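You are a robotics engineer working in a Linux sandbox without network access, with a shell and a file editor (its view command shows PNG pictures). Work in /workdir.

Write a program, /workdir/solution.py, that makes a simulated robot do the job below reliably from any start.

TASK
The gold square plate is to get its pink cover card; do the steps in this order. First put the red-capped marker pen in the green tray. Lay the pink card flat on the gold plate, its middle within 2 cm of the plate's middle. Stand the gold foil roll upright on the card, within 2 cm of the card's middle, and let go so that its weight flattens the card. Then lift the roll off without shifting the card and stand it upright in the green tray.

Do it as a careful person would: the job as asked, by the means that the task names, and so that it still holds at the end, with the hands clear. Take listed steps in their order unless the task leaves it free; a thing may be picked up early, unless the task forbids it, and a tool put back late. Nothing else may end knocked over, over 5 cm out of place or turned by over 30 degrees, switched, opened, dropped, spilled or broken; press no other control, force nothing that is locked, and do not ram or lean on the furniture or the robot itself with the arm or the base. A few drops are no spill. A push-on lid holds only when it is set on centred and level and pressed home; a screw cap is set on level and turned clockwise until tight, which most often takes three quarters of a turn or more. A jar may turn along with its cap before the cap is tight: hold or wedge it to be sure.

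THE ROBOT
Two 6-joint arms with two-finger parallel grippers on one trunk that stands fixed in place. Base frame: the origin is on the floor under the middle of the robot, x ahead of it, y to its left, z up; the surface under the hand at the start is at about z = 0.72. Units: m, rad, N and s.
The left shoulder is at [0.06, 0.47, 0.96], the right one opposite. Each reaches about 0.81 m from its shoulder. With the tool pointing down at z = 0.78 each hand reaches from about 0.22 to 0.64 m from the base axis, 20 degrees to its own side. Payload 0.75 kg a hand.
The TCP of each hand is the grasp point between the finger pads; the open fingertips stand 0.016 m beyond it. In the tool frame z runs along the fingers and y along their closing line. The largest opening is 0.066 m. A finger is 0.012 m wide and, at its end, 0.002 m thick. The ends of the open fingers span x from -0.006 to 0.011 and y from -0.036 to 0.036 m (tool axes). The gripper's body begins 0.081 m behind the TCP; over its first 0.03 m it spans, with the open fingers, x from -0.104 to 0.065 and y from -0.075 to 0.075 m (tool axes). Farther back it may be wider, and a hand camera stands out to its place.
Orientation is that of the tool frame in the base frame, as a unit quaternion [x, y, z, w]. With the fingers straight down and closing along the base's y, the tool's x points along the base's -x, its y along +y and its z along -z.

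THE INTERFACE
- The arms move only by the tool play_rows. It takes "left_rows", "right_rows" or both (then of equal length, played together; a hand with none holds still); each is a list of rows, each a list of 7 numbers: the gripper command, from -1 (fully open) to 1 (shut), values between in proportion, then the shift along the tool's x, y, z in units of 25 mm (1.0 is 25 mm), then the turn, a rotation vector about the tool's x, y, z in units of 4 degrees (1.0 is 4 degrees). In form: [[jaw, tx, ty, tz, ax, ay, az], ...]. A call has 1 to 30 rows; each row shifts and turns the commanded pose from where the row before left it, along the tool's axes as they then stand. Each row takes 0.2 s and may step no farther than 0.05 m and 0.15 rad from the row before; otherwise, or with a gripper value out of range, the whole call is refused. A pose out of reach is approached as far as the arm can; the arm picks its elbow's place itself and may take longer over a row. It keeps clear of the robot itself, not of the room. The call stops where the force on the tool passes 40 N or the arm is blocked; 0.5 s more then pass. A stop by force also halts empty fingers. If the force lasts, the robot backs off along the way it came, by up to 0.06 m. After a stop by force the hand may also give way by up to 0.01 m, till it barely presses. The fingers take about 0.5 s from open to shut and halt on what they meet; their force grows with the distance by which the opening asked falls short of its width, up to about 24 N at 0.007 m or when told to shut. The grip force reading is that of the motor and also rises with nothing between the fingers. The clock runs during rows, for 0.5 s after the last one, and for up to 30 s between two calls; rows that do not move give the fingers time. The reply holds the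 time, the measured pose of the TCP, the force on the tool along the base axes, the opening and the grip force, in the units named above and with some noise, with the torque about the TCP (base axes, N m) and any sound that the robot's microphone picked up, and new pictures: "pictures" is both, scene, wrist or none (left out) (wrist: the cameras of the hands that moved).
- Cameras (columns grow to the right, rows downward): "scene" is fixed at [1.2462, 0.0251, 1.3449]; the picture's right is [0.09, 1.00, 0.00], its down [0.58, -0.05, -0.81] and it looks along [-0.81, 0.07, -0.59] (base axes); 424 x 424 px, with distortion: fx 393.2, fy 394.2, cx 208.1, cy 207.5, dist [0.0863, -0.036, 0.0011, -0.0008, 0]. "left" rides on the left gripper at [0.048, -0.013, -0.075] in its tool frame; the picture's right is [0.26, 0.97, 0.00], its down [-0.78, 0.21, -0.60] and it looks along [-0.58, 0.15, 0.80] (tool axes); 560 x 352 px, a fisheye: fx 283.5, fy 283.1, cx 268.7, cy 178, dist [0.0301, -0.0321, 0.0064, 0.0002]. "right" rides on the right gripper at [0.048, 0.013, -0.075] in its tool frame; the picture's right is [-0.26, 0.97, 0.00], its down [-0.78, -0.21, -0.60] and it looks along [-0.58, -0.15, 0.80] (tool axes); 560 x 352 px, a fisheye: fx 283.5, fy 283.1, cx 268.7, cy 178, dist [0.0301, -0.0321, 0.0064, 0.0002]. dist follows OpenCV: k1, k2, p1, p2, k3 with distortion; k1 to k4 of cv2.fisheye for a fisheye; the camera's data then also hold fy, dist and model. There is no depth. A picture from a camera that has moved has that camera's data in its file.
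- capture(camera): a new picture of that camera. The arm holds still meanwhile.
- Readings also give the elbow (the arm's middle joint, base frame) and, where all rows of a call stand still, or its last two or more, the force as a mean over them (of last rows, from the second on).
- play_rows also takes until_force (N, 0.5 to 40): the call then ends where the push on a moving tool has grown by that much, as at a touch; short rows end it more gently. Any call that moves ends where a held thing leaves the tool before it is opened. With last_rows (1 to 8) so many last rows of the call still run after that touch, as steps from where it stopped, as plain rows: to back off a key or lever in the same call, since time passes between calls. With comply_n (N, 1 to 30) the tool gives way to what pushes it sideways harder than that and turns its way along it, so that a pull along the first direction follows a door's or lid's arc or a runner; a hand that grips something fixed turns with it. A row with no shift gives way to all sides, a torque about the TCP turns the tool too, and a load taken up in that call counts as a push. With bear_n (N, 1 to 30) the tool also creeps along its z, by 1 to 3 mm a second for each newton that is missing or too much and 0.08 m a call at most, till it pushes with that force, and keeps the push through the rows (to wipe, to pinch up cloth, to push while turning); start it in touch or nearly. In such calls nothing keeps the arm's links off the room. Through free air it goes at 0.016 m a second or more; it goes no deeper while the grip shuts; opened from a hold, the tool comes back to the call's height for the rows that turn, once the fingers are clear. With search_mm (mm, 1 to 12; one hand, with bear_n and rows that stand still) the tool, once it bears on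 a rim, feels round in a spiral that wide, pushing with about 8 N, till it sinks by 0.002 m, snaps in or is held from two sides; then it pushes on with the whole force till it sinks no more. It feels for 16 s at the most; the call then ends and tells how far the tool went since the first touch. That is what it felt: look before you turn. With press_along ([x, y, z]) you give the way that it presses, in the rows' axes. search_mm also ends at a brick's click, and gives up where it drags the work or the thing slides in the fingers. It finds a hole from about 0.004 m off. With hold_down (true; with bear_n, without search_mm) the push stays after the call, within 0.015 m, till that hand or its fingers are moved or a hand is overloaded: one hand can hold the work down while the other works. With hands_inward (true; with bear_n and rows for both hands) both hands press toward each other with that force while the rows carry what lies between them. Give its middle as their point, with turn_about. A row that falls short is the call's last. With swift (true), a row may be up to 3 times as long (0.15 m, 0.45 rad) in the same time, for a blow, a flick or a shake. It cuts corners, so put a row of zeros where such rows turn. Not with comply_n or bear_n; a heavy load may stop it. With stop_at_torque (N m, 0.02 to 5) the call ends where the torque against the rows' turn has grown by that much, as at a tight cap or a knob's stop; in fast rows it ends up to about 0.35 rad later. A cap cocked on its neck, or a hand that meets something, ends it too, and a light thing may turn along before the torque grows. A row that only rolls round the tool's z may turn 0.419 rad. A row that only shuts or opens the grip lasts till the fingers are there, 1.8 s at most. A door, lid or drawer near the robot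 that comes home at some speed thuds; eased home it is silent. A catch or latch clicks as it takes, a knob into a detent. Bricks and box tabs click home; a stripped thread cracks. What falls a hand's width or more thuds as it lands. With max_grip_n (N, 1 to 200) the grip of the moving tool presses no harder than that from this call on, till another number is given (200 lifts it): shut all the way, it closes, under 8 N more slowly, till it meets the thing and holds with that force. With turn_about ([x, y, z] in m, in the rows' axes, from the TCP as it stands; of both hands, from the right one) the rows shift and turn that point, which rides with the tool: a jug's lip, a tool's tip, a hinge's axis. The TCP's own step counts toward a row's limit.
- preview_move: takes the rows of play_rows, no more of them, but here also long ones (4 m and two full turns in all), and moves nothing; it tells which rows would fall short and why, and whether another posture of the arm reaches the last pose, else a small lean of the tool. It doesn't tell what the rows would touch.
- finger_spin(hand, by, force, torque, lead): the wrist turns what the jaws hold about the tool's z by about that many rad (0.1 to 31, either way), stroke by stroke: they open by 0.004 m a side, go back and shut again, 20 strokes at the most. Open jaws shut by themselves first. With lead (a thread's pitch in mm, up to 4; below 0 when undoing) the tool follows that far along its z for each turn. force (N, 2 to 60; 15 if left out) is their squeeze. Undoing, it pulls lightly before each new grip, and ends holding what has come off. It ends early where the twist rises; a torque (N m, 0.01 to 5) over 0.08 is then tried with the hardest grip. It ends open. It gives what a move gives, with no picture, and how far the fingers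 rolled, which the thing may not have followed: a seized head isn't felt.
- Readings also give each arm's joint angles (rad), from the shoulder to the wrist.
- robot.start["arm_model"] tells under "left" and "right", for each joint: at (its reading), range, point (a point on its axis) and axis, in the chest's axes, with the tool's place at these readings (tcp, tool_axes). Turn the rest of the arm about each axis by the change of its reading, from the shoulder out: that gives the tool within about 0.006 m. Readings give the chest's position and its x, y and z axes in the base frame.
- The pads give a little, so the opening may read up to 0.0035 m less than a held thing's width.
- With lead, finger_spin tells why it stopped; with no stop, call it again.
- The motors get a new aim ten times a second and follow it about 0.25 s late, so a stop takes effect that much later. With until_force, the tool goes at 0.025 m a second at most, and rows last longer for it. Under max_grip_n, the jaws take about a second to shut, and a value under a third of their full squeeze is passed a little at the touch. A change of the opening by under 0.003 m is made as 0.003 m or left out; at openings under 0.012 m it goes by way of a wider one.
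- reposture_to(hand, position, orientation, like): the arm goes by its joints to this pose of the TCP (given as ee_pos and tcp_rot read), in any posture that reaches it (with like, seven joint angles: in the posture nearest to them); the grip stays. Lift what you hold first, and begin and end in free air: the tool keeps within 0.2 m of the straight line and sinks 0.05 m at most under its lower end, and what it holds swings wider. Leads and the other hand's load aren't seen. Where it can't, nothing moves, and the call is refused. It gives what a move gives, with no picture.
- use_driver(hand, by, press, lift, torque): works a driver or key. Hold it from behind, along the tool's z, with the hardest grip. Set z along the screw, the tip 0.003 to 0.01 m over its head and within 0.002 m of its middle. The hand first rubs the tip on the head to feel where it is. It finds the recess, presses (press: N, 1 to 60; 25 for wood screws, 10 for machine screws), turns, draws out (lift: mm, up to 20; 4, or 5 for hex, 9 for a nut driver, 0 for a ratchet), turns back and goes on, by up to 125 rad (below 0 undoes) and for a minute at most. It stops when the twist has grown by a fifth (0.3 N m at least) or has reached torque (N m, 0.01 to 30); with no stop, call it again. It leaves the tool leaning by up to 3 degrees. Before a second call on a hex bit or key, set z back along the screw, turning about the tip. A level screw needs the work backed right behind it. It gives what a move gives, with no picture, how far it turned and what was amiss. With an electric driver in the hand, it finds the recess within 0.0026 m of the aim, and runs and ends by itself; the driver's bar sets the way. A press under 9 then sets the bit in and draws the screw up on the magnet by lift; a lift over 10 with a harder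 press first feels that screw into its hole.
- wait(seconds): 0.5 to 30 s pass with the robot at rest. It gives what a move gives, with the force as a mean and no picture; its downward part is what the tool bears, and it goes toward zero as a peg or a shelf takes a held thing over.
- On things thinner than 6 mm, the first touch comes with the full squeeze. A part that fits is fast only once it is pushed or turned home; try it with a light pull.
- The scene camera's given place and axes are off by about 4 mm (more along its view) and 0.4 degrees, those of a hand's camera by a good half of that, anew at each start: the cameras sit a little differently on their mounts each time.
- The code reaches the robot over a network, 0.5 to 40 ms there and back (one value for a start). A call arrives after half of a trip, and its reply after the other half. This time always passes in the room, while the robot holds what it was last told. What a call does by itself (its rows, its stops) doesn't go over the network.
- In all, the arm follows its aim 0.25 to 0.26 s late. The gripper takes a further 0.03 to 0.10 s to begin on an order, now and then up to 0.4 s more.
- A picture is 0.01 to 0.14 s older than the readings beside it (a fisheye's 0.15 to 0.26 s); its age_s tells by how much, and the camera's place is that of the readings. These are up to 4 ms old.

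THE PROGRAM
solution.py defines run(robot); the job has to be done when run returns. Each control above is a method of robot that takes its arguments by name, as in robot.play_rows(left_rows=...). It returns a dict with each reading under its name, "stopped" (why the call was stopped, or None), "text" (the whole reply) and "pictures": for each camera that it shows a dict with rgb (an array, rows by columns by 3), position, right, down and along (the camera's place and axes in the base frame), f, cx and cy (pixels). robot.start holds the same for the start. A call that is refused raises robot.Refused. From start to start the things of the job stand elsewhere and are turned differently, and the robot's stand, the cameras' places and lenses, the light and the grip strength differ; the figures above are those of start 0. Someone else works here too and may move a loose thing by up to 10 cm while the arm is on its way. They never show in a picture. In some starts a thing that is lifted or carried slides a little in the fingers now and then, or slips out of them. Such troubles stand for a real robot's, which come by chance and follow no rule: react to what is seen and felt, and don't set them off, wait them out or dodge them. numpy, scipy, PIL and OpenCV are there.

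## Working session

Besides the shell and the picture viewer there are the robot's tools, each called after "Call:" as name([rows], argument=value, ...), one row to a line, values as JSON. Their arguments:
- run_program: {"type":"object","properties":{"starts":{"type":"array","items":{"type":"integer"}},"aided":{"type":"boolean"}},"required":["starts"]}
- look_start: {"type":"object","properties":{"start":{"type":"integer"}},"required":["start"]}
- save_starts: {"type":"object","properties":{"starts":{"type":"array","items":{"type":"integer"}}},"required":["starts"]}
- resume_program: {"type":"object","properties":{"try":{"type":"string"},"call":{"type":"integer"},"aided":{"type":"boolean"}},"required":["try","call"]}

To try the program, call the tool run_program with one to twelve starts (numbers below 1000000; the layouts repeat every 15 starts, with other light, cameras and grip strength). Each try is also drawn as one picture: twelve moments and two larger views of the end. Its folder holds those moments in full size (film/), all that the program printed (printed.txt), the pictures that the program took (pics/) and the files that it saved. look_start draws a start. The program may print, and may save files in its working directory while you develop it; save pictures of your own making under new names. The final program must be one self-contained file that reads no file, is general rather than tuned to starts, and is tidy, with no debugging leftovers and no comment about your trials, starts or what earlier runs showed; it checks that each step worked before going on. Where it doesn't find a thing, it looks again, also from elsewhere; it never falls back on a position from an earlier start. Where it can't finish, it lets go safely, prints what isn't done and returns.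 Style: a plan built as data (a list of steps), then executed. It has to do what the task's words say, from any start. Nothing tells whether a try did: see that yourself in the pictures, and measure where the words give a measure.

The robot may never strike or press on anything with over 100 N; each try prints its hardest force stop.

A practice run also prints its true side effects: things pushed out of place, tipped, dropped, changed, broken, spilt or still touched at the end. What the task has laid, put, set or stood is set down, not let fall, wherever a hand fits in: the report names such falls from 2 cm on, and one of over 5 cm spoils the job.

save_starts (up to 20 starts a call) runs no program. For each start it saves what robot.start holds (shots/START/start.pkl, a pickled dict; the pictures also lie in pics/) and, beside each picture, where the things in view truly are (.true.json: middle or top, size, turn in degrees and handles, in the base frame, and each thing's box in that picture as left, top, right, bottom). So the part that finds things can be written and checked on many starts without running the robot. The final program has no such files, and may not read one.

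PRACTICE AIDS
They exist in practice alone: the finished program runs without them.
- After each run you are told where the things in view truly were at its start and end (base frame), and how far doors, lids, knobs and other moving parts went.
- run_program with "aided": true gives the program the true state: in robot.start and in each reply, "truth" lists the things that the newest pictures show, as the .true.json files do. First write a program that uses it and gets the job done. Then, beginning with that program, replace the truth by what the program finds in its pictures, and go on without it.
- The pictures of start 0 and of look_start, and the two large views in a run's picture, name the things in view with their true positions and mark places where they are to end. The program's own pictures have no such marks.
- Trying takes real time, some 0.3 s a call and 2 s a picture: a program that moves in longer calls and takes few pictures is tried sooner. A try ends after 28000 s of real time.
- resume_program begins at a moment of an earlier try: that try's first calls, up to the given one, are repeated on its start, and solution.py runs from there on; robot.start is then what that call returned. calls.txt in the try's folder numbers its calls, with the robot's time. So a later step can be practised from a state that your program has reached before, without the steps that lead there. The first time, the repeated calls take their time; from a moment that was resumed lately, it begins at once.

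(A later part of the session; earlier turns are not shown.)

```bash
cd /workdir && cat src/d_planner.py; cat dev/t_plan.py; cat dev/mont.py; ls; ls dev
```

```text
# ---------------------------------------------------------------- ways to hold and to set down each thing

def pen_grips(things, arm):
    """Across the barrel, the fingertips just over what it lies on."""
    along, heading, dip, lean, roll = block((-0.02, 0, 0.02), (0, np.pi), deg([90, 78, 67, 58]),
                                            deg([0, -10, 10, -20, 20]), (0, np.pi)).T
    pen = things['pen']
    R = rot_z(pen.yaw) @ rot_x(lean) @ pointing(heading, dip, roll)
    hands = Pose(pen.p + np.outer(along, pen.R[:, 0]), R) @ Pose([-PAD[0], 0, 0])
    tips = hands.place(finger_points(0.018))[..., 2].min(1)
    hands = hands.moved(((span('pen', pen)[0] + 0.001 - tips) / R[:, 2, 2])[:, None] * R[..., 2])
    return hands, (along / 0.03) ** 2 + (lean / deg(16)) ** 2 + excess(dip, deg(80), -deg(35))


def card_grips(things, arm):
    """By its faces where it overhangs, the fingers nearly level and the camera above the card."""
    end, along, across, heading, dip = block((-1, 1), (0.039, 0.045, 0.051), (-0.018, -0.009, 0, 0.009, 0.018),
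                                             deg(range(-90, 91, 10)), deg([6, 11])).T
    tip, back = np.c_[-along, across], -np.c_[np.cos(heading), np.sin(heading)]
    depth = ((SHAPES['card'].half[:2] - tip * np.sign(back)) / np.maximum(np.abs(back), 1e-6)).min(1)
    card = things['card'] @ Pose(R=rot_z((end < 0) * np.pi))
    hands = card @ Pose(np.c_[tip, 0 * end], pointing(heading, dip, arm.sense * np.pi / 2)) @ Pose([-PAD[0], 0, -0.016])
    if 'roll' in things:
        far_rim = ((things['roll'].p - hands.p) * unit(hands.R[..., 2] * [1, 1, 0])).sum(1) + SHAPES['roll'].half[0]
        hands.p[:, 2] = things['card'].p[2] + np.maximum(far_rim, 0.016) * np.tan(dip) + 0.001
    cost = (1.2 * np.sin(heading) ** 2 + 0.6 * np.sin(2 * heading) ** 2 + excess(depth, 0.024, 0.012)
            + excess(depth, 0.018, -0.006) + dip + 0.3 * (np.abs(across) + along) / 0.02)
    return hands, np.where(things['card'].p[2] > TABLE + 0.05, cost, np.inf)


def roll_grips(things, arm):
    """Across its diameter: standing, above its middle, so that it hangs upright; lying, aslant from one end."""
    roll = things['roll']
    if upright(roll):
        heading, dip, spin = block(deg(range(0, 360, 10)), deg([45, 52, 60, 70, 80, 90]), (0, np.pi)).T
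        middle, cost = roll.p + 0.014 * UP, ((dip - deg(65)) / deg(35)) ** 2 + 0.3 * spin
    else:
        heading, dip, spin = block(bearing(roll.R[:, 2]) + np.array([0, np.pi]), deg([35, 42, 50]), (0, np.pi)).T
        middle, cost = roll.p - 0.003 * UP, 0 * dip
    return Pose(middle, pointing(heading, dip, spin)) @ Pose(-PAD), cost


def upright(roll):
    return abs(roll.R[2, 2]) > np.cos(deg(10))


def seated(name, inside):
    """A thing's pose in the tool frame once the jaws have centred it and squared it to their faces."""
    axis = inside.R[:, AXIS.get(name, 2)]
    squared = unit(axis * [1, 0, 1]) if name in AXIS else np.array([0, np.sign(axis[1]), 0])
    return inside.moved([0, -inside.p[1], 0], np.cross(axis, squared))


def spun(rests, costs, angles, extra, things):
    """A round thing may be set down turned about x: the pen to any side, the roll on either end."""
    index, turn = block(range(len(costs)), range(len(angles))).astype(int).T
    return rests[index] @ Pose(R=rot_x(angles[turn])), costs[index] + np.array(extra)[turn]


def leaned(rests, costs, things):
    """The card is brought down tilted, on its far edge, as the hand is too deep to hold it level so low."""
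    index, side, tilt = block(range(len(costs)), range(4), deg([26, 30, 35, 41])).T
    index, half = index.astype(int), SHAPES['card'].half
    outward = rot_z(side * np.pi / 2)
    edge = outward[..., 0] * half
    R = outward @ rot_y(tilt) @ np.swapaxes(outward, 1, 2)
    cards = rests[index] @ Pose(edge, R) @ Pose(-edge)
    points = cards.place(block(np.linspace(-1, 1, 21), np.linspace(-1, 1, 13), [-1]) * half)
    plate = things['plate']
    over_plate = gap('plate', plate, points * [1, 1, 0] + plate.p * UP) < 0.002
    spare = (points[..., 2] - np.where(over_plate, span('plate', plate)[1], TABLE)).min(1)
    return cards.moved(-spare[:, None] * UP), costs[index] + ((tilt - deg(24)) / deg(12)) ** 2


# opening: on the way in and out; widths: what a true hold reads; press: how far past touch it is set down;
# slide: how far it may shift in the hand, along and about the tool's axes.
Handling = namedtuple('Handling', 'grips attitudes opening widths press slide')
HANDLING = {
    'pen': Handling(pen_grips, partial(spun, angles=deg([0, -12, 12, -24, 24]), extra=[0, 0.4, 0.4, 1.2, 1.2]),
                    0.040, (0.011, 0.021), 0.002, np.r_[0.006, 0.0007, 0.003, deg([2, 8, 2])]),
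    'card': Handling(card_grips, leaned, OPEN, (0.0004, 0.0035), 0.0, np.r_[0.005, 0.001, 0.005, deg([1.5, 6, 1.5])]),
    'roll': Handling(roll_grips, partial(spun, angles=deg([0, 180]), extra=[0, 0]),
                     OPEN, (0.048, 0.060), 0.004, np.r_[0.005, 0.0007, 0.005, deg([1.5, 8, 1.5])]),
}
APPROACH, HOVER = 0.08, 0.025


def backed_off(name, hands, distance):
    """The hand drawn back from a thing that it has let go: level from under the card, else along the fingers."""
    return hands.moved(-distance * unit(hands.R[..., 2] * [1, 1, name != 'card']))


# ---------------------------------------------------------------- places: resting poses with their costs

def standing(name, spots, yaws):
    index, yaw = block(range(len(spots)), yaws).T
    return Pose(spots[index.astype(int)] + SHAPES[name].half[2] * UP, rot_z(yaw))


def on_middle_of(bearer, things, name, arm):
    rests = standing(name, np.array([[*things[bearer].p[:2], span(bearer, things[bearer])[1]]]), deg(range(0, 360, 8)))
    return rests, excess(room_round(name, rests, things, bearer, 'plate'), 0.02, -0.015)


def inside_tray(things, name, arm):
    tray = things['tray']
    spots = tray.place(block(np.linspace(-0.072, 0.072, 9), np.linspace(-0.038, 0.038, 5), [TRAY_FLOOR - tray.p[2]]))
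    rests = standing(name, spots, tray.yaw + deg(range(0, 360, 15)))
    room = room_round(name, rests, things)
    cost = excess(room, 0.028, -0.016)
    if name == 'pen':
        cost += 0.6 * np.clip(1 - np.abs(((tray.p - rests.p) * rests.R[..., 1]).sum(1)) / 0.04, 0, 1)
    fits = (room > 0.009) & in_tray(things, rests.place(BODY[name])).all(1)
    return rests[fits], cost[fits]


def within_reach_of(other_arm, footprints, busy, things, name, arm):
    """Empty table that the other arm reaches. The table is sure to be there between places where things stood."""
    spots = block(np.arange(0.2, 0.7, 0.015), np.arange(-0.3, 0.3, 0.015), [TABLE])
    sides = ConvexHull(footprints[:, :2]).equations
    outside = (spots[:, :2] @ sides[:, :2].T + sides[:, 2]).max(1)
    fits = (outside < 0.01) & (apart(spots, other_arm.shoulder) < 0.69) & (apart(spots, arm.shoulder) < 0.72)
    yaws = deg(range(0, 360, 15))
    rests, outside = standing(name, spots[fits], yaws), np.repeat(outside[fits], len(yaws))
    reach = 0.69
    if name == 'pen':
        reach = 0.59 + 0.09 * np.cos(rests.yaw - bearing(rests.p - other_arm.shoulder)) ** 4
    spare = reach - apart(rests.p, other_arm.shoulder)
    tree = KDTree(busy[:, :2])
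    room = np.minimum(tree.query(rests.place(SURFACE[name])[..., :2])[0].min(1), tree.query(rests.p[:, :2])[0] - 0.025)
    cost = (excess(spare, 0.07, -0.05) + excess(outside, -0.04, 0.035) + excess(room, 0.035, -0.02)
            + excess(room_round(name, rests, things), 0.06, -0.04) + 2 * apart(rests.p, things[name].p))
    fits = (spare > 0) & (room > 0.006)
    return rests[fits], cost[fits]


# ---------------------------------------------------------------- choosing among them

def room_to(things, points, *ignored):
    """The least distance of each set of points from the things and from the shelf on the robot's stand."""
    shelf = np.stack([points[..., 0] - 0.19, np.abs(points[..., 1]) - 0.6, points[..., 2] - 0.83], -1)
    gaps = [gap(name, pose, points) for name, pose in things.items() if name not in ignored]
    return np.min(gaps + [norm(np.maximum(shelf, 0))], 0).min(-1)


def room_round(name, poses, things, *ignored):
    return room_to(things, poses.place(SURFACE[name]), name, *ignored)


def hand_room(hands, opening, things, name):
    """The room round the hand; its fingers may come up to the named thing and down to the table."""
    body = hands.place(BODY_POINTS)
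    return np.minimum.reduce([room_to(things, hands.place(finger_points(opening)), name), room_to(things, body) - 0.004,
                              body[..., 2].min(-1) - TABLE - 0.004])


def cramped(room):
    return np.where(room > 0.006, excess(room, 0.022, -0.012), np.inf)


def cheapest(costs, added, bound=np.inf):
    """The index and total of the cheapest choice, working out the added cost only where it can matter."""
    order, best = np.argsort(costs), None
    for first in range(0, len(order), 40):
        batch = order[first:first + 40]
        batch = batch[costs[batch] < bound]
        if len(batch) == 0:
            break
        totals = costs[batch] + added(batch)
        if totals.min() < bound:
            best, bound = batch[totals.argmin()], totals.min()
    return best, bound


def choose_release(arm, branch, start, name, inside, targets, things, bound=np.inf):
    """The best pose for the hand that holds a thing so to set it down, or None, and its cost."""
    poses, costs = targets
    hands = poses @ inside.inv()
    usable = hands.R[:, 2, 2] < -0.2
    hands, costs = hands[usable], costs[usable]
    q = arm.solve(hands, branch)
    costs = costs + arm.strain(q) + 0.25 * norm(np.nan_to_num(q) - start)
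    others = {other: pose for other, pose in things.items() if other != name}

    def added(batch):
        hand = hands[batch]
        ways = [backed_off(name, hand, 0.03), backed_off(name, hand, 0.065), hand.moved(HOVER * UP)]
        postures = [arm.solve(way, branch) for way in ways]
        strain = np.max([arm.strain(p) + 1e3 * (np.abs(p - q[batch]).max(1) > 1) for p in postures], 0)
        opening, bearer = HANDLING[name].opening, 'plate' if name == 'card' else None
        return 0.5 * strain + cramped(np.min([hand_room(way, opening, others, bearer) for way in [hand, *ways[:2]]], 0))

    best, cost = cheapest(costs, added, bound)
    return None if best is None else hands[best], cost


Route = namedtuple('Route', 'cost arm branch grip place')


def choose_route(arm, name, place, things):
    """The best grip by which this arm can take a thing to a place, or None."""
    handling, best = HANDLING[name], Route(50.0, *[None] * 4)
    targets = handling.attitudes(*place(things, name, arm), things=things)
    grips, grip_costs = handling.grips(things, arm)
    ways = [grips, grips @ Pose([0, 0, -APPROACH / 2]), grips @ Pose([0, 0, -APPROACH]), grips.moved(HOVER * UP)]
    choices = []
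    for branch in (1, -1):
        postures = np.array([arm.solve(way, branch) for way in ways])
        strain = arm.strain(postures)
        costs = grip_costs + strain[0] + 0.5 * strain[1:].max(0)
        usable = np.flatnonzero(np.isfinite(costs) & (np.ptp(postures, axis=0).max(1) < 1))
        costs = costs[usable] + cramped(np.min([hand_room(way[usable], handling.opening, things, name)
                                                for way in ways[:3]], 0, initial=1.0))
        choices += [(cost, branch, i, postures[0, i]) for cost, i in zip(costs, usable)]
    for cost, branch, i, q in sorted(choices, key=lambda choice: choice[0]):
        if cost >= best.cost:
            break
        inside = seated(name, grips[i].inv() @ things[name])
        release, more = choose_release(arm, branch, q, name, inside, targets, things, best.cost - cost)
        if release is not None:
            best = Route(cost + more, arm, branch, grips[i], place)
    return best if best.arm else None


def choose_path(arm, goal, things, load):
    """Joint angles from here to the goal, no higher than is needed to clear all things; load is in the tool frame."""
    points = np.vstack([finger_points(max(arm.width, arm.opening)), BODY_POINTS, load])
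    margin = 0.02 if len(load) else 0.035
    ends = np.array([arm.q, goal])
    heights = arm.pose_at(ends).p[:, 2]

    def room(q):
        placed = arm.pose_at(q).place(points)
        return np.minimum(room_to(things, placed), placed[..., 2].min(-1) - TABLE - 0.005)

    def steps(a, b):
        way = arm.pose_at(np.linspace(a, b, 9)).p
        return max(norm(np.diff(way, axis=0)).sum() / 0.03, np.abs(b - a)[3:].sum() / 0.11, np.abs(b - a).max() / 0.1)

    start_room, goal_room = np.minimum(room(ends) - 0.005, margin)
    best, best_spare = None, -np.inf
    for top in np.arange(0.95 if goal[WRIST] * arm.branch < 0 else heights.min(), 1.12, 0.015):
        a, b = arm.at_height(ends, np.maximum(heights, top))
        shares = eased(steps(a, b))
        across = arm.at_height(a + np.outer(shares, b - a), np.maximum(heights[0] + shares * np.diff(heights), top))
        up, down = (np.linspace(c, d, int(steps(c, d) * 1.5 + 1.5))[1:] for c, d in ((arm.q, a), (b, goal)))
        path = np.vstack([up, across, down, goal])
        tool = arm.pose_at(path).p
        needed = np.minimum(start_room + 0.25 * norm(tool - arm.pose.p), goal_room + 0.25 * norm(tool - tool[-1]))
        spare = (room(path) - np.minimum(needed, margin)).min()
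        if spare >= 0:
            return path
        if spare > best_spare:
            best, best_spare = path, spare
    if best_spare < -0.01:
        raise Trouble(f'the {arm.side} arm has no free way')
    return best


import sys, pickle, json, time, types
exec(''.join(open(f'src/{f}.py').read() for f in ('a_geometry','b_vision','c_arm','d_planner')))
from PIL import Image
np.set_printoptions(linewidth=200, suppress=True, precision=2)
N={'tray':'tray','card':'lot card','roll':'foil roll','plate':'blanking plate','pen':'marker pen'}
tiles=[]
for s in range(int(sys.argv[1]),int(sys.argv[2])):
    st=pickle.load(open(f'shots/{s}/start.pkl','rb')); rb=types.SimpleNamespace(start=st)
    T={t['name']:t for t in json.load(open(f'shots/{s}/pics/000_scene.true.json'))['things']}
    P={n:Pose(T[N[n]]['centre'],rot_z(deg(T[N[n]]['yaw']))) for n in N}
    arms=[Arm(rb,'left'),Arm(rb,'right')]
    pic=st['pictures']['scene']; v=View(pic,picture_pose(pic),[b for a in arms for b in a.bodies()]); busy=clutter(v); foot=np.vstack([P[n].place(BODY[n]) for n in P]); foot=foot[foot[:,2]<TABLE+0.012]
    im=(255*(pic['rgb']/255)**0.7).astype(np.uint8)
    cv2.drawContours(im,cv2.findContours(v.hidden.astype(np.uint8),cv2.RETR_LIST,cv2.CHAIN_APPROX_NONE)[0],-1,(0,0,255),1)
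    for u in v.lens.pixels(v.camera.local(busy)): cv2.circle(im,tuple(np.round(u).astype(int)),0,(255,0,0),-1)
    tiles.append(im)
    print('layout',s)
    for name,place in (('pen',inside_tray),('card',partial(on_middle_of,'plate')),('roll',partial(on_middle_of,'card')),('roll',inside_tray)):
        for hop in range(2):
            t0=time.time(); rs=[r for r in (choose_route(a,name,place,P) for a in arms) if r]; relay=not rs
            if relay: rs=[r for r in (choose_route(a,name,partial(within_reach_of,b,foot,busy),P) for a,b in (arms,arms[::-1])) if r]
            if not rs: print('   ',name,'NO ROUTE'); break
            r=min(rs,key=lambda r:r.cost); inside=seated(name,r.grip.inv()@P[name]); q=r.arm.solve(r.grip,r.branch)
            rel,c=choose_release(r.arm,r.branch,q,name,inside,HANDLING[name].attitudes(*r.place(P,name,r.arm),things=P),P)
            loc=P[name].inv()@r.grip
            if relay or hop: print(f'    {name:5s}{"relay" if relay else "     "} {r.arm.side:5s} {time.time()-t0:.1f}s cost {r.cost:.1f} ({c:.1f}) dip {np.degrees(np.arcsin(-r.grip.R[2,2])):.0f}>{np.degrees(np.arcsin(-rel.R[2,2])):.0f} rel.head {np.degrees(bearing(loc.R[:,2])):4.0f}',(loc.p*1000).round(),q,r.arm.solve(rel,r.branch),(rel@inside).p)
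            P[name]=rel@inside
            if relay: im[v.mask([P[name].place(BODY[name])],v.camera)]=(0,255,255) if name=='pen' else (255,255,0)
            if name=='card': P[name]=Pose(P['plate'].p+0.0055*UP,rot_z(P[name].yaw))
            if name=='pen': P[name]=Pose(P[name].p,rot_z(P[name].yaw))
            if not relay: break
while len(tiles)%4: tiles.append(tiles[0]*0)
Image.fromarray(np.vstack([np.hstack(tiles[i:i+4]) for i in range(0,len(tiles),4)])).save('pics/table.png')
import pickle, sys, numpy as np, cv2
from PIL import Image
def montage(run, idx, out, cams=('left','right','scene'), per=2):
    D=pickle.load(open(f'{run}/log.pkl','rb'))
    tiles=[]
    for i in idx:
        pics=D['log'][i-1]['reply'].get('pictures') or {}
        t=np.zeros((352,560+352,3),np.uint8)
        for c,p in pics.items():
            if c=='scene': t[:,560:]=cv2.resize(p['rgb'][72:,36:388],(352,352))
            else: t[:,:560]=p['rgb']
        cv2.putText(t,str(i),(5,20),0,0.7,(255,255,0),2); tiles.append(t)
    while len(tiles)%per: tiles.append(tiles[0]*0)
    Image.fromarray(np.vstack([np.hstack(tiles[i:i+per]) for i in range(0,len(tiles),per)])).save(out)
if __name__=='__main__':
    montage(sys.argv[1],[int(a) for a in sys.argv[3:]],sys.argv[2])
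dev
pics
runs
shots
solution.py
src
start0
arm1.py
bundle.py
col.py
fing.py
fing2.py
kin0.py
labels.py
mont.py
mounts.pkl
ov0.py
shapes.py
t_hand.py
t_mount.py
t_plan.py
t_scene.py
tools_show.py
```

```bash
cd /workdir && cat dev/arm1.py | head -150; cat dev/t_hand.py; cat dev/t_scene.py; ls runs runs/* | head -60
```

```text
import numpy as np, pickle
from scipy.spatial.transform import Rotation as Rot
np.set_printoptions(linewidth=200, suppress=True)
UP = np.array([0,0,1.0]); deg = np.radians
def rot_y(a):
    c, s = np.cos(a), np.sin(a)
    return np.array([[c, 0, s], [0, 1, 0], [-s, 0, c]])
def rot_z(a):
    c, s = np.cos(a), np.sin(a)
    return np.array([[c, -s, 0], [s, c, 0], [0, 0, 1]])
def tool_rot(heading, dip, roll=0.0):
    return rot_z(heading) @ rot_y(np.pi/2 + dip) @ rot_z(roll)
def flat(a): return np.array([np.cos(a), np.sin(a), 0])
LOG = []
class Arm:
    def __init__(self, robot, side):
        self.robot, self.side = robot, side
        start = robot.start
        m = start['arm_model'][side]
        p = np.array(m['point']); at = m['at']
        self.shoulder = np.array(start['chest position']) + p[1]
        self.sign = np.sign(m['axis'][0][2])
        up = p[3]-p[1]
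        self.upper = np.linalg.norm(up); self.fore = np.linalg.norm(p[5]-p[3]); self.hand = np.linalg.norm(np.array(m['tcp'])-p[5])
        self.bend = np.arctan2(np.hypot(up[0], up[1]), up[2]) - at[1]
        self.range = np.array(m['range'])
        self.jaw = -1.0
        self.take(start)
        self.aim = self.q.copy()
        self.lo = np.array([-4,-10,0,-10,-5,-4,-3])*1e-3
        self.hi = np.array([2,30,0,10,5,8,3])*1e-3
    def take(self, reply):
        self.last = reply
        self.p = np.array(reply[self.side+'_ee_pos'])
        self.q = np.array(reply[self.side+'_joint angles'])
        self.R = Rot.from_quat(reply[self.side+'_tcp_rot']).as_matrix()
    def fk(self, q):
        s = self.sign
        R1 = rot_z(s*q[0])
        e = self.shoulder + R1 @ rot_y(q[1]+self.bend)[:,2]*self.upper
        R4 = R1 @ rot_y(q[1]+q[3])
        w = e + R4[:,2]*self.fore
        R = R4 @ rot_z(s*q[4]) @ rot_y(q[5]) @ rot_z(s*q[6])
        return w + R[:,2]*self.hand, R
    def ik(self, p, R, k):
        s = self.sign
        w = p - R[:,2]*self.hand - self.shoulder
        a = np.arctan2(w[1], w[0]); r = np.hypot(w[0], w[1]); d = np.hypot(r, w[2])
        c = (self.upper**2 + d*d - self.fore**2)/(2*self.upper*d)
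        if abs(c) > 1: return None
        u = np.arctan2(r, w[2]) - np.arccos(c)
        f = np.arctan2(r - self.upper*np.sin(u), w[2] - self.upper*np.cos(u))
        M = (rot_z(a) @ rot_y(f)).T @ R
        q6 = k*np.arccos(np.clip(M[2,2], -1, 1))
        a5 = np.arctan2(k*M[1,2], k*M[0,2]); a7 = np.arctan2(k*M[2,1], -k*M[2,0])
        return np.array([s*a, u-self.bend, 0, f-u+self.bend, s*a5, q6, s*a7])
    def call(self, name, **kw):
        r = getattr(self.robot, name)(**kw)
        self.take(r)
        LOG.append(dict(side=self.side, aim=self.aim.copy(), reply=r))
        if r['stopped']: print('STOP', r['stopped'])
        return r
    def follow(self, path, jaws=None, **kw):
        lag = self.q - self.aim; prev = self.q
        p0, R0 = self.fk(self.aim); rows = []; way = np.zeros(7)
        for i, q in enumerate(path):
            dq = q - prev; prev = q
            way = np.where(way*dq > 0, way+dq, np.where(np.abs(dq) > 1e-4, dq, way))
            lag = np.clip(lag - 12*dq, self.lo, self.hi)
            aim = q - lag
            p1, R1 = self.fk(aim)
            if jaws is not None: self.jaw = jaws[i]
            rows.append([float(v) for v in (self.jaw, *(R0.T@(p1-p0)/0.025), *(np.degrees(Rot.from_matrix(R0.T@R1).as_rotvec())/4))])
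            p0, R0 = p1, R1
        self.aim = aim; q0 = self.q
        for i in range(0, len(rows), 30):
            k = dict(kw)
            if i+30 < len(rows): k.pop('pictures', None)
            r = self.call('play_rows', **{self.side+'_rows': rows[i:i+30]}, **k)
        lag = self.q - self.aim
        self.lo = np.where((way > 0.01) & (np.abs(lag-self.lo) < 0.02), (self.lo+lag)/2, self.lo)
        self.hi = np.where((way < -0.01) & (np.abs(lag-self.hi) < 0.02), (self.hi+lag)/2, self.hi)
        return r
    def line(self, p, R, step=0.02, turn=0.08, tag='', **kw):
        p = np.array(p, float)
        rv = Rot.from_matrix(self.R.T @ R).as_rotvec()
        n = int(max(1, np.ceil(np.linalg.norm(p-self.p)/step), np.ceil(np.linalg.norm(rv)/turn)))
        path = [self.ik(self.p+(p-self.p)*t, self.R@Rot.from_rotvec(rv*t).as_matrix(), np.sign(self.q[5])) for t in np.arange(1,n+1)/n]
        r = self.follow(path+path[-1:], **kw)
        self.report(p, R, tag)
        return r
    def jump(self, p, R, k, tag=''):
        q = self.ik(np.array(p), R, k); self.aim = q
        t = self.last['clock']
        self.call('reposture_to', hand=self.side, position=[float(v) for v in p], orientation=[float(v) for v in Rot.from_matrix(R).as_quat()], like=[float(v) for v in q])
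        self.report(p, R, tag+' jump')
    def grip(self, jaw, n=4, **kw):
        jaws = np.linspace(self.jaw, jaw, n+1)[1:]; self.jaw = jaw
        r = self.call('play_rows', **{self.side+'_rows': [[float(j),0,0,0,0,0,0] for j in [*jaws, jaw, jaw]]}, **kw)
        self.report(*self.fk(self.aim), 'grip')
        return r
    def snap(self, cams):
        for c in cams:
            r = self.robot.capture(camera=c); LOG.append(dict(side=self.side, aim=self.aim.copy(), reply={**self.last, **r}))
    def report(self, p, R, tag):
        r = self.last; s = self.side
        print(f"{len(LOG):3d} {r['clock']:5.1f} {tag:12s}", np.round(p,3), 'err', ((self.p-p)*1000).round(1), np.degrees(Rot.from_matrix(self.R@R.T).as_rotvec()).round(1), 'q', self.q.round(2), 'lag', ((self.q-self.aim)*1000).round(0)[[0,1,3,4,5,6]], 'F', r[s+'_ft_force'], 'w', r[s+'_width'], r[s+'_gripper_force'])
        for t in r.get('truth') or []:
            if t['name'] in ('lot card','foil roll','marker pen'): print('          ', t['name'], t['centre'], t['yaw'], t['tilt'], t['foot_top_z'])
import sys, pickle, json, time, types
exec(open('src/a_geometry.py').read()+open('src/b_vision.py').read())
from PIL import Image
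A={}; exec(open('dev/arm1.py').read(),A)
np.set_printoptions(linewidth=200, suppress=True, precision=1)
N={'tray':'tray','card':'lot card','roll':'foil roll','plate':'blanking plate','pen':'marker pen'}
D=pickle.load(open(sys.argv[1]+'/log.pkl','rb')); side='left'
arm=A['Arm'](types.SimpleNamespace(start=D['start']),side)
R=[D['start']]+[l['reply'] if 'reply' in l else l for l in D['log']]
hp=lambda r:Pose(r[side+'_ee_pos'],Rotation.from_quat(r[side+'_tcp_rot']).as_matrix())
mount=hp(R[0]).inv()@picture_pose(R[0]['pictures'][side])
cs=[finger_contrast(r['pictures'][side],mount) for r in R if side in (r.get('pictures') or {}) and r.get(side+'_width',0)>0.065]
print([ (MOUNT_SHIFTS[c.argmax()]*1000).tolist() for c in cs])
mount=mount.moved(MOUNT_SHIFTS[sum(cs).argmax()])
T={}
if len(sys.argv)>2: T={t['name']:t for t in json.load(open(sys.argv[2]))['things']}
tiles=[]
for i,r in enumerate(R):
    T.update({t['name']:t for t in r.get('truth') or []})
    if side not in (r.get('pictures') or {}) or side+'_ee_pos' not in r: continue
    pic=r['pictures'][side]; hand=hp(r); m0=hand.inv()@picture_pose(pic)
    P={n:Pose(T[N[n]]['centre'],rot_z(deg(T[N[n]]['yaw']))) for n in N if N[n] in T and (T[N[n]].get('tilt') or 0)<3}
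    t0=time.time(); v=View(pic,hand@mount,[hand.place(b) for b in finger_parts(r[side+'_width'])],mount)
    F=fit([v],{**P,'hand':hand},{'hand':slack(0.01,0.01,4,4)},scales=(40,30,24,16,10,6,4,3,2,1.5,1.5,1.5)); dt=time.time()-t0
    sh,tu=F['hand'].offset(hand); q=np.array(r[side+'_joint angles']); q2=arm.ik(F['hand'].p,F['hand'].R,np.sign(q[5]))
    print(i,f'{dt:.2f}',(m0.p*1000),'err',sh*1000,np.degrees(tu),'tool',np.degrees(hand.R.T@tu),'dq',np.degrees(q2-q)[[0,1,3,4,5,6]],'q',q[[0,1,3,4,5,6]],' '.join(f'{n}:{a:.1f}/{b:.2f}' for n in P for a,b in [v.evidence(n,F)] if a>0))
    im=(255*(pic['rgb']/255)**0.7).astype(np.uint8)
    cv2.drawContours(im,cv2.findContours(v.hidden.astype(np.uint8),cv2.RETR_LIST,cv2.CHAIN_APPROX_NONE)[0],-1,(0,0,255),1)
    for n in P:
        for c,b in SHAPES[n].parts: cv2.drawContours(im,cv2.findContours(v.mask([P[n].place(b)],v.seen_from(F)).astype(np.uint8),cv2.RETR_LIST,cv2.CHAIN_APPROX_NONE)[0],-1,(255,255,0),1)
    cv2.putText(im,str(i),(5,20),0,0.7,(255,255,0),2); tiles.append(im)
tiles=tiles[::max(1,len(tiles)//12)][:12]
while len(tiles)%3: tiles.append(tiles[0]*0)
Image.fromarray(np.vstack([np.hstack(tiles[i:i+3]) for i in range(0,len(tiles),3)])).save('pics/hand.png')
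import sys, pickle, json, time
exec(open('src/a_geometry.py').read()+open('src/b_vision.py').read())
np.set_printoptions(linewidth=200, suppress=True, precision=1)
N={'tray':'tray','card':'lot card','roll':'foil roll','plate':'blanking plate','pen':'marker pen'}
for s in range(int(sys.argv[1]),int(sys.argv[2])):
    st=pickle.load(open(f'shots/{s}/start.pkl','rb')); pic=st['pictures']['scene']
    T={t['name']:t for t in json.load(open(f'shots/{s}/pics/000_scene.true.json'))['things']}
    t0=time.time(); v=View(pic,picture_pose(pic),[]); things={}; out=''
    for n in ('tray','card','plate','pen','roll'):
        p=search(v,n,things)
        if p is None: out+=f' | {n} NONE'; continue
        things[n]=p
    errs={n:(p.p-T[N[n]]['centre'])*1000 for n,p in things.items()}
    m=np.median([e for e in errs.values()],0)
    for n,p in things.items():
        per={'tray':180,'card':180,'plate':90,'pen':360,'roll':1e-9}[n]
        sh,ma=v.evidence(n,things); e=errs[n]-m
        out+=f" | {n} {e[0]:4.1f} {e[1]:4.1f} {e[2]:2.0f} {(np.degrees(p.yaw)-T[N[n]]['yaw']+per/2)%per-per/2:3.0f}d {sh:.2f} {ma:.2f}"
    print(s,f'{time.time()-t0:.1f}s',m[:2],out)
runs:
002_start0
005_start0
006_start1

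runs/002_start0:
calls.txt
film
film.png
log.pkl
pics
printed.txt
solution.py

runs/005_start0:
calls.txt
film
film.png
pics
printed.txt
solution.py

runs/006_start1:
calls.txt
film
film.png
log.pkl
pics
printed.txt
solution.py
```

View /workdir/start0/pics/000_scene.png

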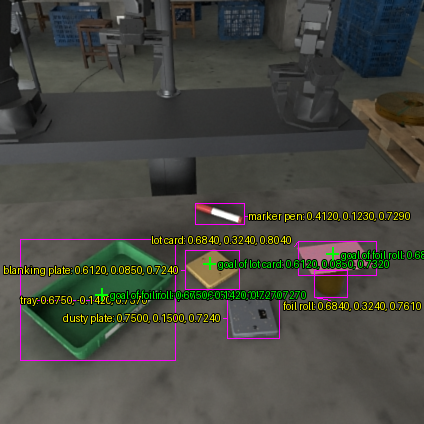

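```bash
cd /workdir && python3 -c "
import pickle,numpy as np,json
np.set_printoptions(linewidth=200,suppress=True,precision=2)
for s in list(range(15))+[15,30,45]:
    st=pickle.load(open(f'shots/{s}/start.pkl','rb')); p=st['pictures']['scene']
    T={t['name']:t for t in json.load(open(f'shots/{s}/pics/000_scene.true.json'))['things']}
    print(s,np.array(p['position']),np.array(p['along']),'L',np.array(st['left_ee_pos']),'R',np.array(st['right_ee_pos']),' '.join(f\"{n.split()[-1]}{np.array(t['centre'][:2])}\" for n,t in T.items()))
print(st.keys()); print(st['arm_model']['left']['range']); print(T['foil roll'],T['lot card'])
"; cat runs/006_start1/printed.txt | cut -c1-230 | head -70
```

```text
0 [1.25 0.03 1.34] [-0.81  0.07 -0.59] L [0.44 0.29 1.01] R [ 0.28 -0.06  1.05] pen[0.41 0.12] tray[ 0.68 -0.14] card[0.68 0.32] plate[0.61 0.09] roll[0.68 0.32] plate[0.75 0.15]
1 [ 1.16 -0.61  1.55] [-0.6   0.57 -0.56] L [0.41 0.36 1.03] R [ 0.35 -0.03  0.97] pen[0.36 0.12] tray[ 0.47 -0.12] card[0.64 0.27] plate[0.49 0.23] roll[0.64 0.27] plate[0.67 0.15]
2 [ 0.92 -0.56  1.47] [-0.48  0.5  -0.72] L [0.4  0.25 1.03] R [ 0.33 -0.12  1.01] pen[ 0.4  -0.03] tray[ 0.61 -0.22] card[0.37 0.22] plate[0.58 0.09] roll[0.37 0.22] plate[0.69 0.16]
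3 [1.24 0.68 1.62] [-0.59 -0.5  -0.64] L [0.3  0.18 1.09] R [ 0.35 -0.06  1.03] pen[0.43 0.06] tray[ 0.62 -0.15] card[0.65 0.3 ] plate[0.58 0.18] roll[0.65 0.3 ]
4 [1.22 0.19 1.46] [-0.76 -0.09 -0.65] L [0.32 0.16 1.09] R [ 0.28 -0.06  1.05] pen[0.55 0.13] tray[ 0.45 -0.21] card[0.73 0.33] plate[ 0.55 -0.02] roll[0.73 0.33]
5 [ 1.36 -0.38  1.7 ] [-0.67  0.35 -0.65] L [0.37 0.37 1.06] R [ 0.29 -0.03  1.05] pen[0.51 0.27] tray[ 0.6 -0.2] card[0.6  0.42] plate[0.49 0.13] roll[0.6  0.42]
6 [ 0.88 -0.64  1.49] [-0.44  0.6  -0.67] L [0.33 0.13 1.05] R [ 0.38 -0.18  1.02] pen[ 0.41 -0.05] tray[ 0.52 -0.31] card[0.67 0.18] plate[0.53 0.07] roll[0.67 0.18]
7 [ 1.17 -0.14  1.36] [-0.77  0.26 -0.58] L [0.34 0.24 1.07] R [ 0.35 -0.05  0.97] pen[0.46 0.22] tray[ 0.63 -0.13] card[0.61 0.32] plate[0.63 0.09] roll[0.61 0.32]
8 [ 1.08 -0.08  1.46] [-0.69  0.24 -0.69] L [0.44 0.38 1.05] R [ 0.35 -0.    0.97] pen[0.41 0.31] tray[ 0.55 -0.08] card[0.64 0.34] plate[0.47 0.17] roll[0.64 0.34]
9 [ 1.22 -0.26  1.69] [-0.64  0.34 -0.69] L [0.36 0.47 1.02] R [0.35 0.01 0.97] pen[0.3  0.22] tray[ 0.57 -0.03] card[0.6  0.38] plate[0.49 0.4 ] roll[0.6  0.38]
10 [ 1.18 -0.27  1.42] [-0.68  0.36 -0.64] L [0.32 0.15 1.04] R [ 0.34 -0.11  1.02] pen[ 0.41 -0.1 ] tray[ 0.64 -0.22] card[0.73 0.29] plate[0.53 0.12] roll[0.73 0.29]
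11 [ 0.62 -0.68  1.41] [-0.27  0.74 -0.61] L [0.4  0.34 1.04] R [ 0.34 -0.09  1.02] pen[0.36 0.28] tray[ 0.45 -0.2 ] card[0.65 0.26] plate[0.54 0.24] roll[0.65 0.26]
12 [ 0.62 -0.62  1.41] [-0.32  0.7  -0.64] L [0.38 0.41 1.07] R [ 0.29 -0.    1.04] pen[0.26 0.04] tray[0.59 0.03] card[0.33 0.28] plate[0.35 0.1 ] roll[0.33 0.28] plate[0.54 0.31]
13 [ 0.98 -0.44  1.45] [-0.54  0.52 -0.66] L [0.36 0.21 1.  ] R [ 0.34 -0.09  0.97] pen[0.45 0.12] tray[ 0.54 -0.17] card[0.7  0.21] plate[0.6  0.07] roll[0.7  0.21]
14 [0.96 0.07 1.9 ] [-0.44  0.31 -0.84] L [0.33 0.41 1.05] R [0.29 0.04 0.97] pen[0.24 0.51] tray[0.64 0.47] card[0.28 0.77] plate[0.35 0.54] roll[0.28 0.77]
15 [1.17 0.21 1.44] [-0.73 -0.15 -0.67] L [0.3  0.18 1.07] R [ 0.34 -0.11  1.01] pen[0.41 0.12] tray[ 0.68 -0.14] card[0.68 0.32] plate[0.61 0.09] roll[0.68 0.32]
30 [1.17 0.41 1.33] [-0.73 -0.38 -0.57] L [0.42 0.33 1.01] R [ 0.35 -0.07  1.03] pen[0.41 0.12] tray[ 0.68 -0.14] card[0.68 0.32] plate[0.61 0.09] roll[0.68 0.32]
45 [1.18 0.1  1.44] [-0.73 -0.02 -0.68] L [0.35 0.29 1.09] R [ 0.35 -0.08  1.01] pen[0.41 0.12] tray[ 0.68 -0.14] card[0.68 0.32] plate[0.61 0.09] roll[0.68 0.32]
dict_keys(['stopped', 'text', 'clock', 'left_ee_pos', 'left_tcp_rot', 'left_ft_force', 'left_moment', 'left_width', 'left_gripper_force', 'left_joint angles', 'left_elbow', 'right_ee_pos', 'right_tcp_rot', 'right_ft_force', 'right_moment', 'right_width', 'right_gripper_force', 'right_joint angles', 'right_elbow', 'chest position', 'chest axes', 'pictures', 'arm_model'])
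[[-3.05433, 3.05433], [-1.81514, 1.22173], [0.0, 0.0], [0.03491, 3.10669], [-3.05433, 3.05433], [-1.8326, 2.19911], [-3.05433, 3.05433]]
{'name': 'foil roll', 'centre': [0.684, 0.324, 0.761], 'size': [0.056, 0.056, 0.083], 'yaw': -85.0, 'tilt': 0, 'foot_top_z': [0.72, 0.803], 'box': [309, 299, 343, 320]} {'name': 'lot card', 'centre': [0.684, 0.324, 0.804], 'size': [0.127, 0.076, 0.002], 'yaw': -85.0, 'tilt': 0, 'foot_top_z': [0.803, 0.805], 'box': [294, 264, 372, 301]}
  1   3.4  jump        [0.533 0.312 0.916] err [-0.3 -1.1 -2.2] [ 0.5  0.5 -0.3] q [ 0.28  0.38  0.    2.29 -0.13 -0.91  1.63] lag [ 0. -0. -4. -7. 14.  0.] F [3.8, -2.4, 6.9] w 0.066 0.0
           marker pen [0.362, 0.117, 0.729] -68.0 0 [0.72, 0.738]
           lot card [0.638, 0.27, 0.804] 158.0 0 [0.803, 0.805]
           foil roll [0.638, 0.27, 0.761] 158.0 0 [0.72, 0.803]
clock: 3.4
left_ee_pos: [0.5329, 0.3112, 0.9138]
left_tcp_rot: [-0.428, 0.64, -0.529, 0.357]
left_ft_force: [3.8, -2.4, 6.9]
left_moment: [0.08, 0.34, 0.15]
left_width: 0.066
left_gripper_force: 0.0
left_joint angles: [0.281, 0.375, 0.0, 2.288, -0.134, -0.911, 1.63]
left_elbow: [0.2188, 0.424, 1.2171]
right_ee_pos: [0.3521, -0.0311, 0.969]
right_tcp_rot: [-0.001, 1.0, -0.006, -0.003]
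right_ft_force: [0.8, 0.2, 0.6]
right_moment: [-0.03, -0.06, -0.01]
right_width: 0.066
right_gripper_force: 0.0
right_joint angles: [0.983, 0.656, 0.0, 0.892, 0.0, 1.609, 0.981]
right_elbow: [0.1879, -0.2779, 1.1611]
chest position: [0.0002, -0.0001, 0.9602]
chest axes: [[1.0, 0.0, 0.0], [0.0, 1.0, 0.0], [0.0, 0.0, 1.0]]
  4   5.0              [0.533 0.312 0.846] err [-1.7  0.5 -6.3] [ 0.1  1.  -0. ] q [ 0.28  0.63  0.    2.25 -0.11 -1.12  1.61] lag [ 2. -1. 10. -6. 16.  8.] F [-7.0, 1.5, 9.8] w 0.066 0.0
           marker pen [0.362, 0.117, 0.729] -68.0 0 [0.72, 0.738]
           lot card [0.638, 0.27, 0.804] 158.0 0 [0.803, 0.805]
           foil roll [0.638, 0.27, 0.761] 158.0 0 [0.72, 0.803]
  5   6.1              [0.543 0.309 0.816] err [-1.6  0.  -3.6] [-0.   0.5  0.2] q [ 0.29  0.74  0.    2.18 -0.1  -1.17  1.6 ] lag [-0.  0. 11.  2. 11.  5.] F [-5.8, 3.1, 9.7] w 0.066 0.1
           marker pen [0.362, 0.117, 0.729] -68.0 0 [0.72, 0.738]
           lot card [0.638, 0.27, 0.804] 158.0 0 [0.803, 0.805]
           foil roll [0.638, 0.27, 0.761] 158.0 0 [0.72, 0.803]
  6   8.2              [0.589 0.29  0.816] err [-1.9 -0.3 -5.6] [ 0.2  0.7 -0.2] q [ 0.3   0.79  0.    1.99 -0.1  -1.02  1.61] lag [-4.  5. 10. -4.  0. -1.] F [-10.3, 2.9, 7.4] w 0.066 0.0
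           marker pen [0.362, 0.117, 0.729] -68.0 0 [0.72, 0.738]
           lot card [0.638, 0.27, 0.804] 158.0 0 [0.803, 0.805]
           foil roll [0.638, 0.27, 0.761] 158.0 0 [0.72, 0.803]
  7  10.2 grip         [0.591 0.287 0.817] err [-3.7  3.  -6.5] [0.3 0.9 0.1] q [ 0.3   0.79  0.    1.99 -0.1  -1.02  1.61] lag [-4.  5. 10. -2.  0. -1.] F [-7.1, 4.3, 8.1] w 0.02 0.0
           marker pen [0.362, 0.117, 0.729] -68.0 0 [0.72, 0.738]
           lot card [0.638, 0.27, 0.804] 158.0 0 [0.803, 0.805]
           foil roll [0.638, 0.27, 0.761] 158.0 0 [0.72, 0.803]
  8  18.1 grip         [0.591 0.287 0.817] err [-3.4  1.8 -6.1] [-0.1  0.8  0.2] q [ 0.3   0.79  0.    1.99 -0.1  -1.03  1.61] lag [ 0.  7.  8.  3. -1.  3.] F [-6.1, 2.3, 8.1] w 0.0053 3.7
           marker pen [0.362, 0.117, 0.729] -68.0 0 [0.72, 0.738]
           lot card [0.638, 0.27, 0.805] 159.0 2 [0.801, 0.809]
           foil roll [0.638, 0.27, 0.761] 158.0 0 [0.72, 0.803]
  9  20.0              [0.589 0.29  0.866] err [-3.3  0.3 -9. ] [ 0.5  1.4 -0.1] q [ 0.3   0.64  0.    2.04 -0.11 -0.91  1.62] lag [ 4. 39. -4.  3. 10. -1.] F [9.2, -3.6, -12.7] w 0.0013 33.1
           marker pen [0.362, 0.117, 0.729] -68.0 0 [0.72, 0.738]
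           lot card [0.635, 0.272, 0.839] 158.0 13 [0.822, 0.856]
           foil roll [0.638, 0.27, 0.761] 158.0 0 [0.72, 0.803]
 10  22.1              [0.462 0.263 0.894] err [-2.4 -0.4 -0.8] [ 0.3  0.2 -0.1] q [ 0.26  0.24  0.    2.32 -0.97 -0.65  2.12] lag [ 5. 32. -3.  2.  7. -2.] F [10.6, -2.2, -9.7] w 0.0013 33.3
           marker pen [0.362, 0.117, 0.729] -68.0 0 [0.72, 0.738]
           lot card [0.498, 0.235, 0.862] 133.0 30 [0.828, 0.895]
           foil roll [0.638, 0.27, 0.761] 158.0 0 [0.72, 0.803]
 11  23.9              [0.462 0.263 0.794] err [-0.3  0.1  0.3] [ 0.1  0.  -0. ] q [ 0.25  0.58  0.    2.29 -0.72 -0.87  1.77] lag [ 2. -1. 12. -9. 12.  7.] F [-7.1, 1.9, 9.4] w 0.0013 33.4
           marker pen [0.362, 0.117, 0.729] -68.0 0 [0.72, 0.738]
           lot card [0.497, 0.233, 0.763] 132.0 30 [0.73, 0.797]
           foil roll [0.638, 0.27, 0.761] 158.0 0 [0.72, 0.803]
 12  25.6              [0.462 0.263 0.774] err [ 2.7 -2.1  5.4] [-0.4 -1.2  0. ] q [ 0.26  0.65  0.    2.26 -0.68 -0.92  1.72] lag [ 0. -7.  9.  0.  1. -3.] F [-5.0, 1.5, 10.6] w 0.0015 33.3
           marker pen [0.362, 0.117, 0.729] -68.0 0 [0.72, 0.738]
           lot card [0.501, 0.23, 0.751] 132.0 26 [0.721, 0.78]
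           foil roll [0.638, 0.27, 0.761] 158.0 0 [0.72, 0.803]
 13  27.3 grip         [0.467 0.261 0.779] err [-3.8  1.1 -3.3] [ 0.3  0.8 -0.1] q [ 0.26  0.66  0.    2.26 -0.68 -0.91  1.72] lag [ 0.  0.  9. -2.  6.  3.] F [-7.2, 2.3, 7.0] w 0.0163 0.1
           marker pen [0.362, 0.117, 0.729] -68.0 0 [0.72, 0.738]
           lot card [0.501, 0.23, 0.745] 133.0 22 [0.718, 0.772]
           foil roll [0.638, 0.27, 0.761] 158.0 0 [0.72, 0.803]
 14  29.2 grip         [0.467 0.261 0.779] err [-5.4  0.3 -4.7] [ 0.2  0.9 -0.2] q [ 0.26  0.66  0.    2.26 -0.69 -0.92  1.72] lag [ 0.  5.  7. -7.  1.  4.] F [-7.4, 0.8, 9.9] w 0.0333 0.0
           marker pen [0.362, 0.117, 0.729] -68.0 0 [0.72, 0.738]
           lot card [0.5, 0.229, 0.74] 133.0 17 [0.719, 0.762]
           foil roll [0.638, 0.27, 0.761] 158.0 0 [0.72, 0.803]
 15  31.0 grip         [0.467 0.261 0.779] err [-5.   0.4 -4.3] [ 0.1  0.9 -0.2] q [ 0.26  0.66  0.    2.26 -0.69 -0.92  1.72] lag [ 0.  5.  7. -7. -1.  4.] F [-4.9, -0.3, 7.7] w 0.0493 0.0
           marker pen [0.362, 0.117, 0.729] -68.0 0 [0.72, 0.738]
           lot card [0.5, 0.23, 0.737] 133.0 11 [0.722, 0.752]
```

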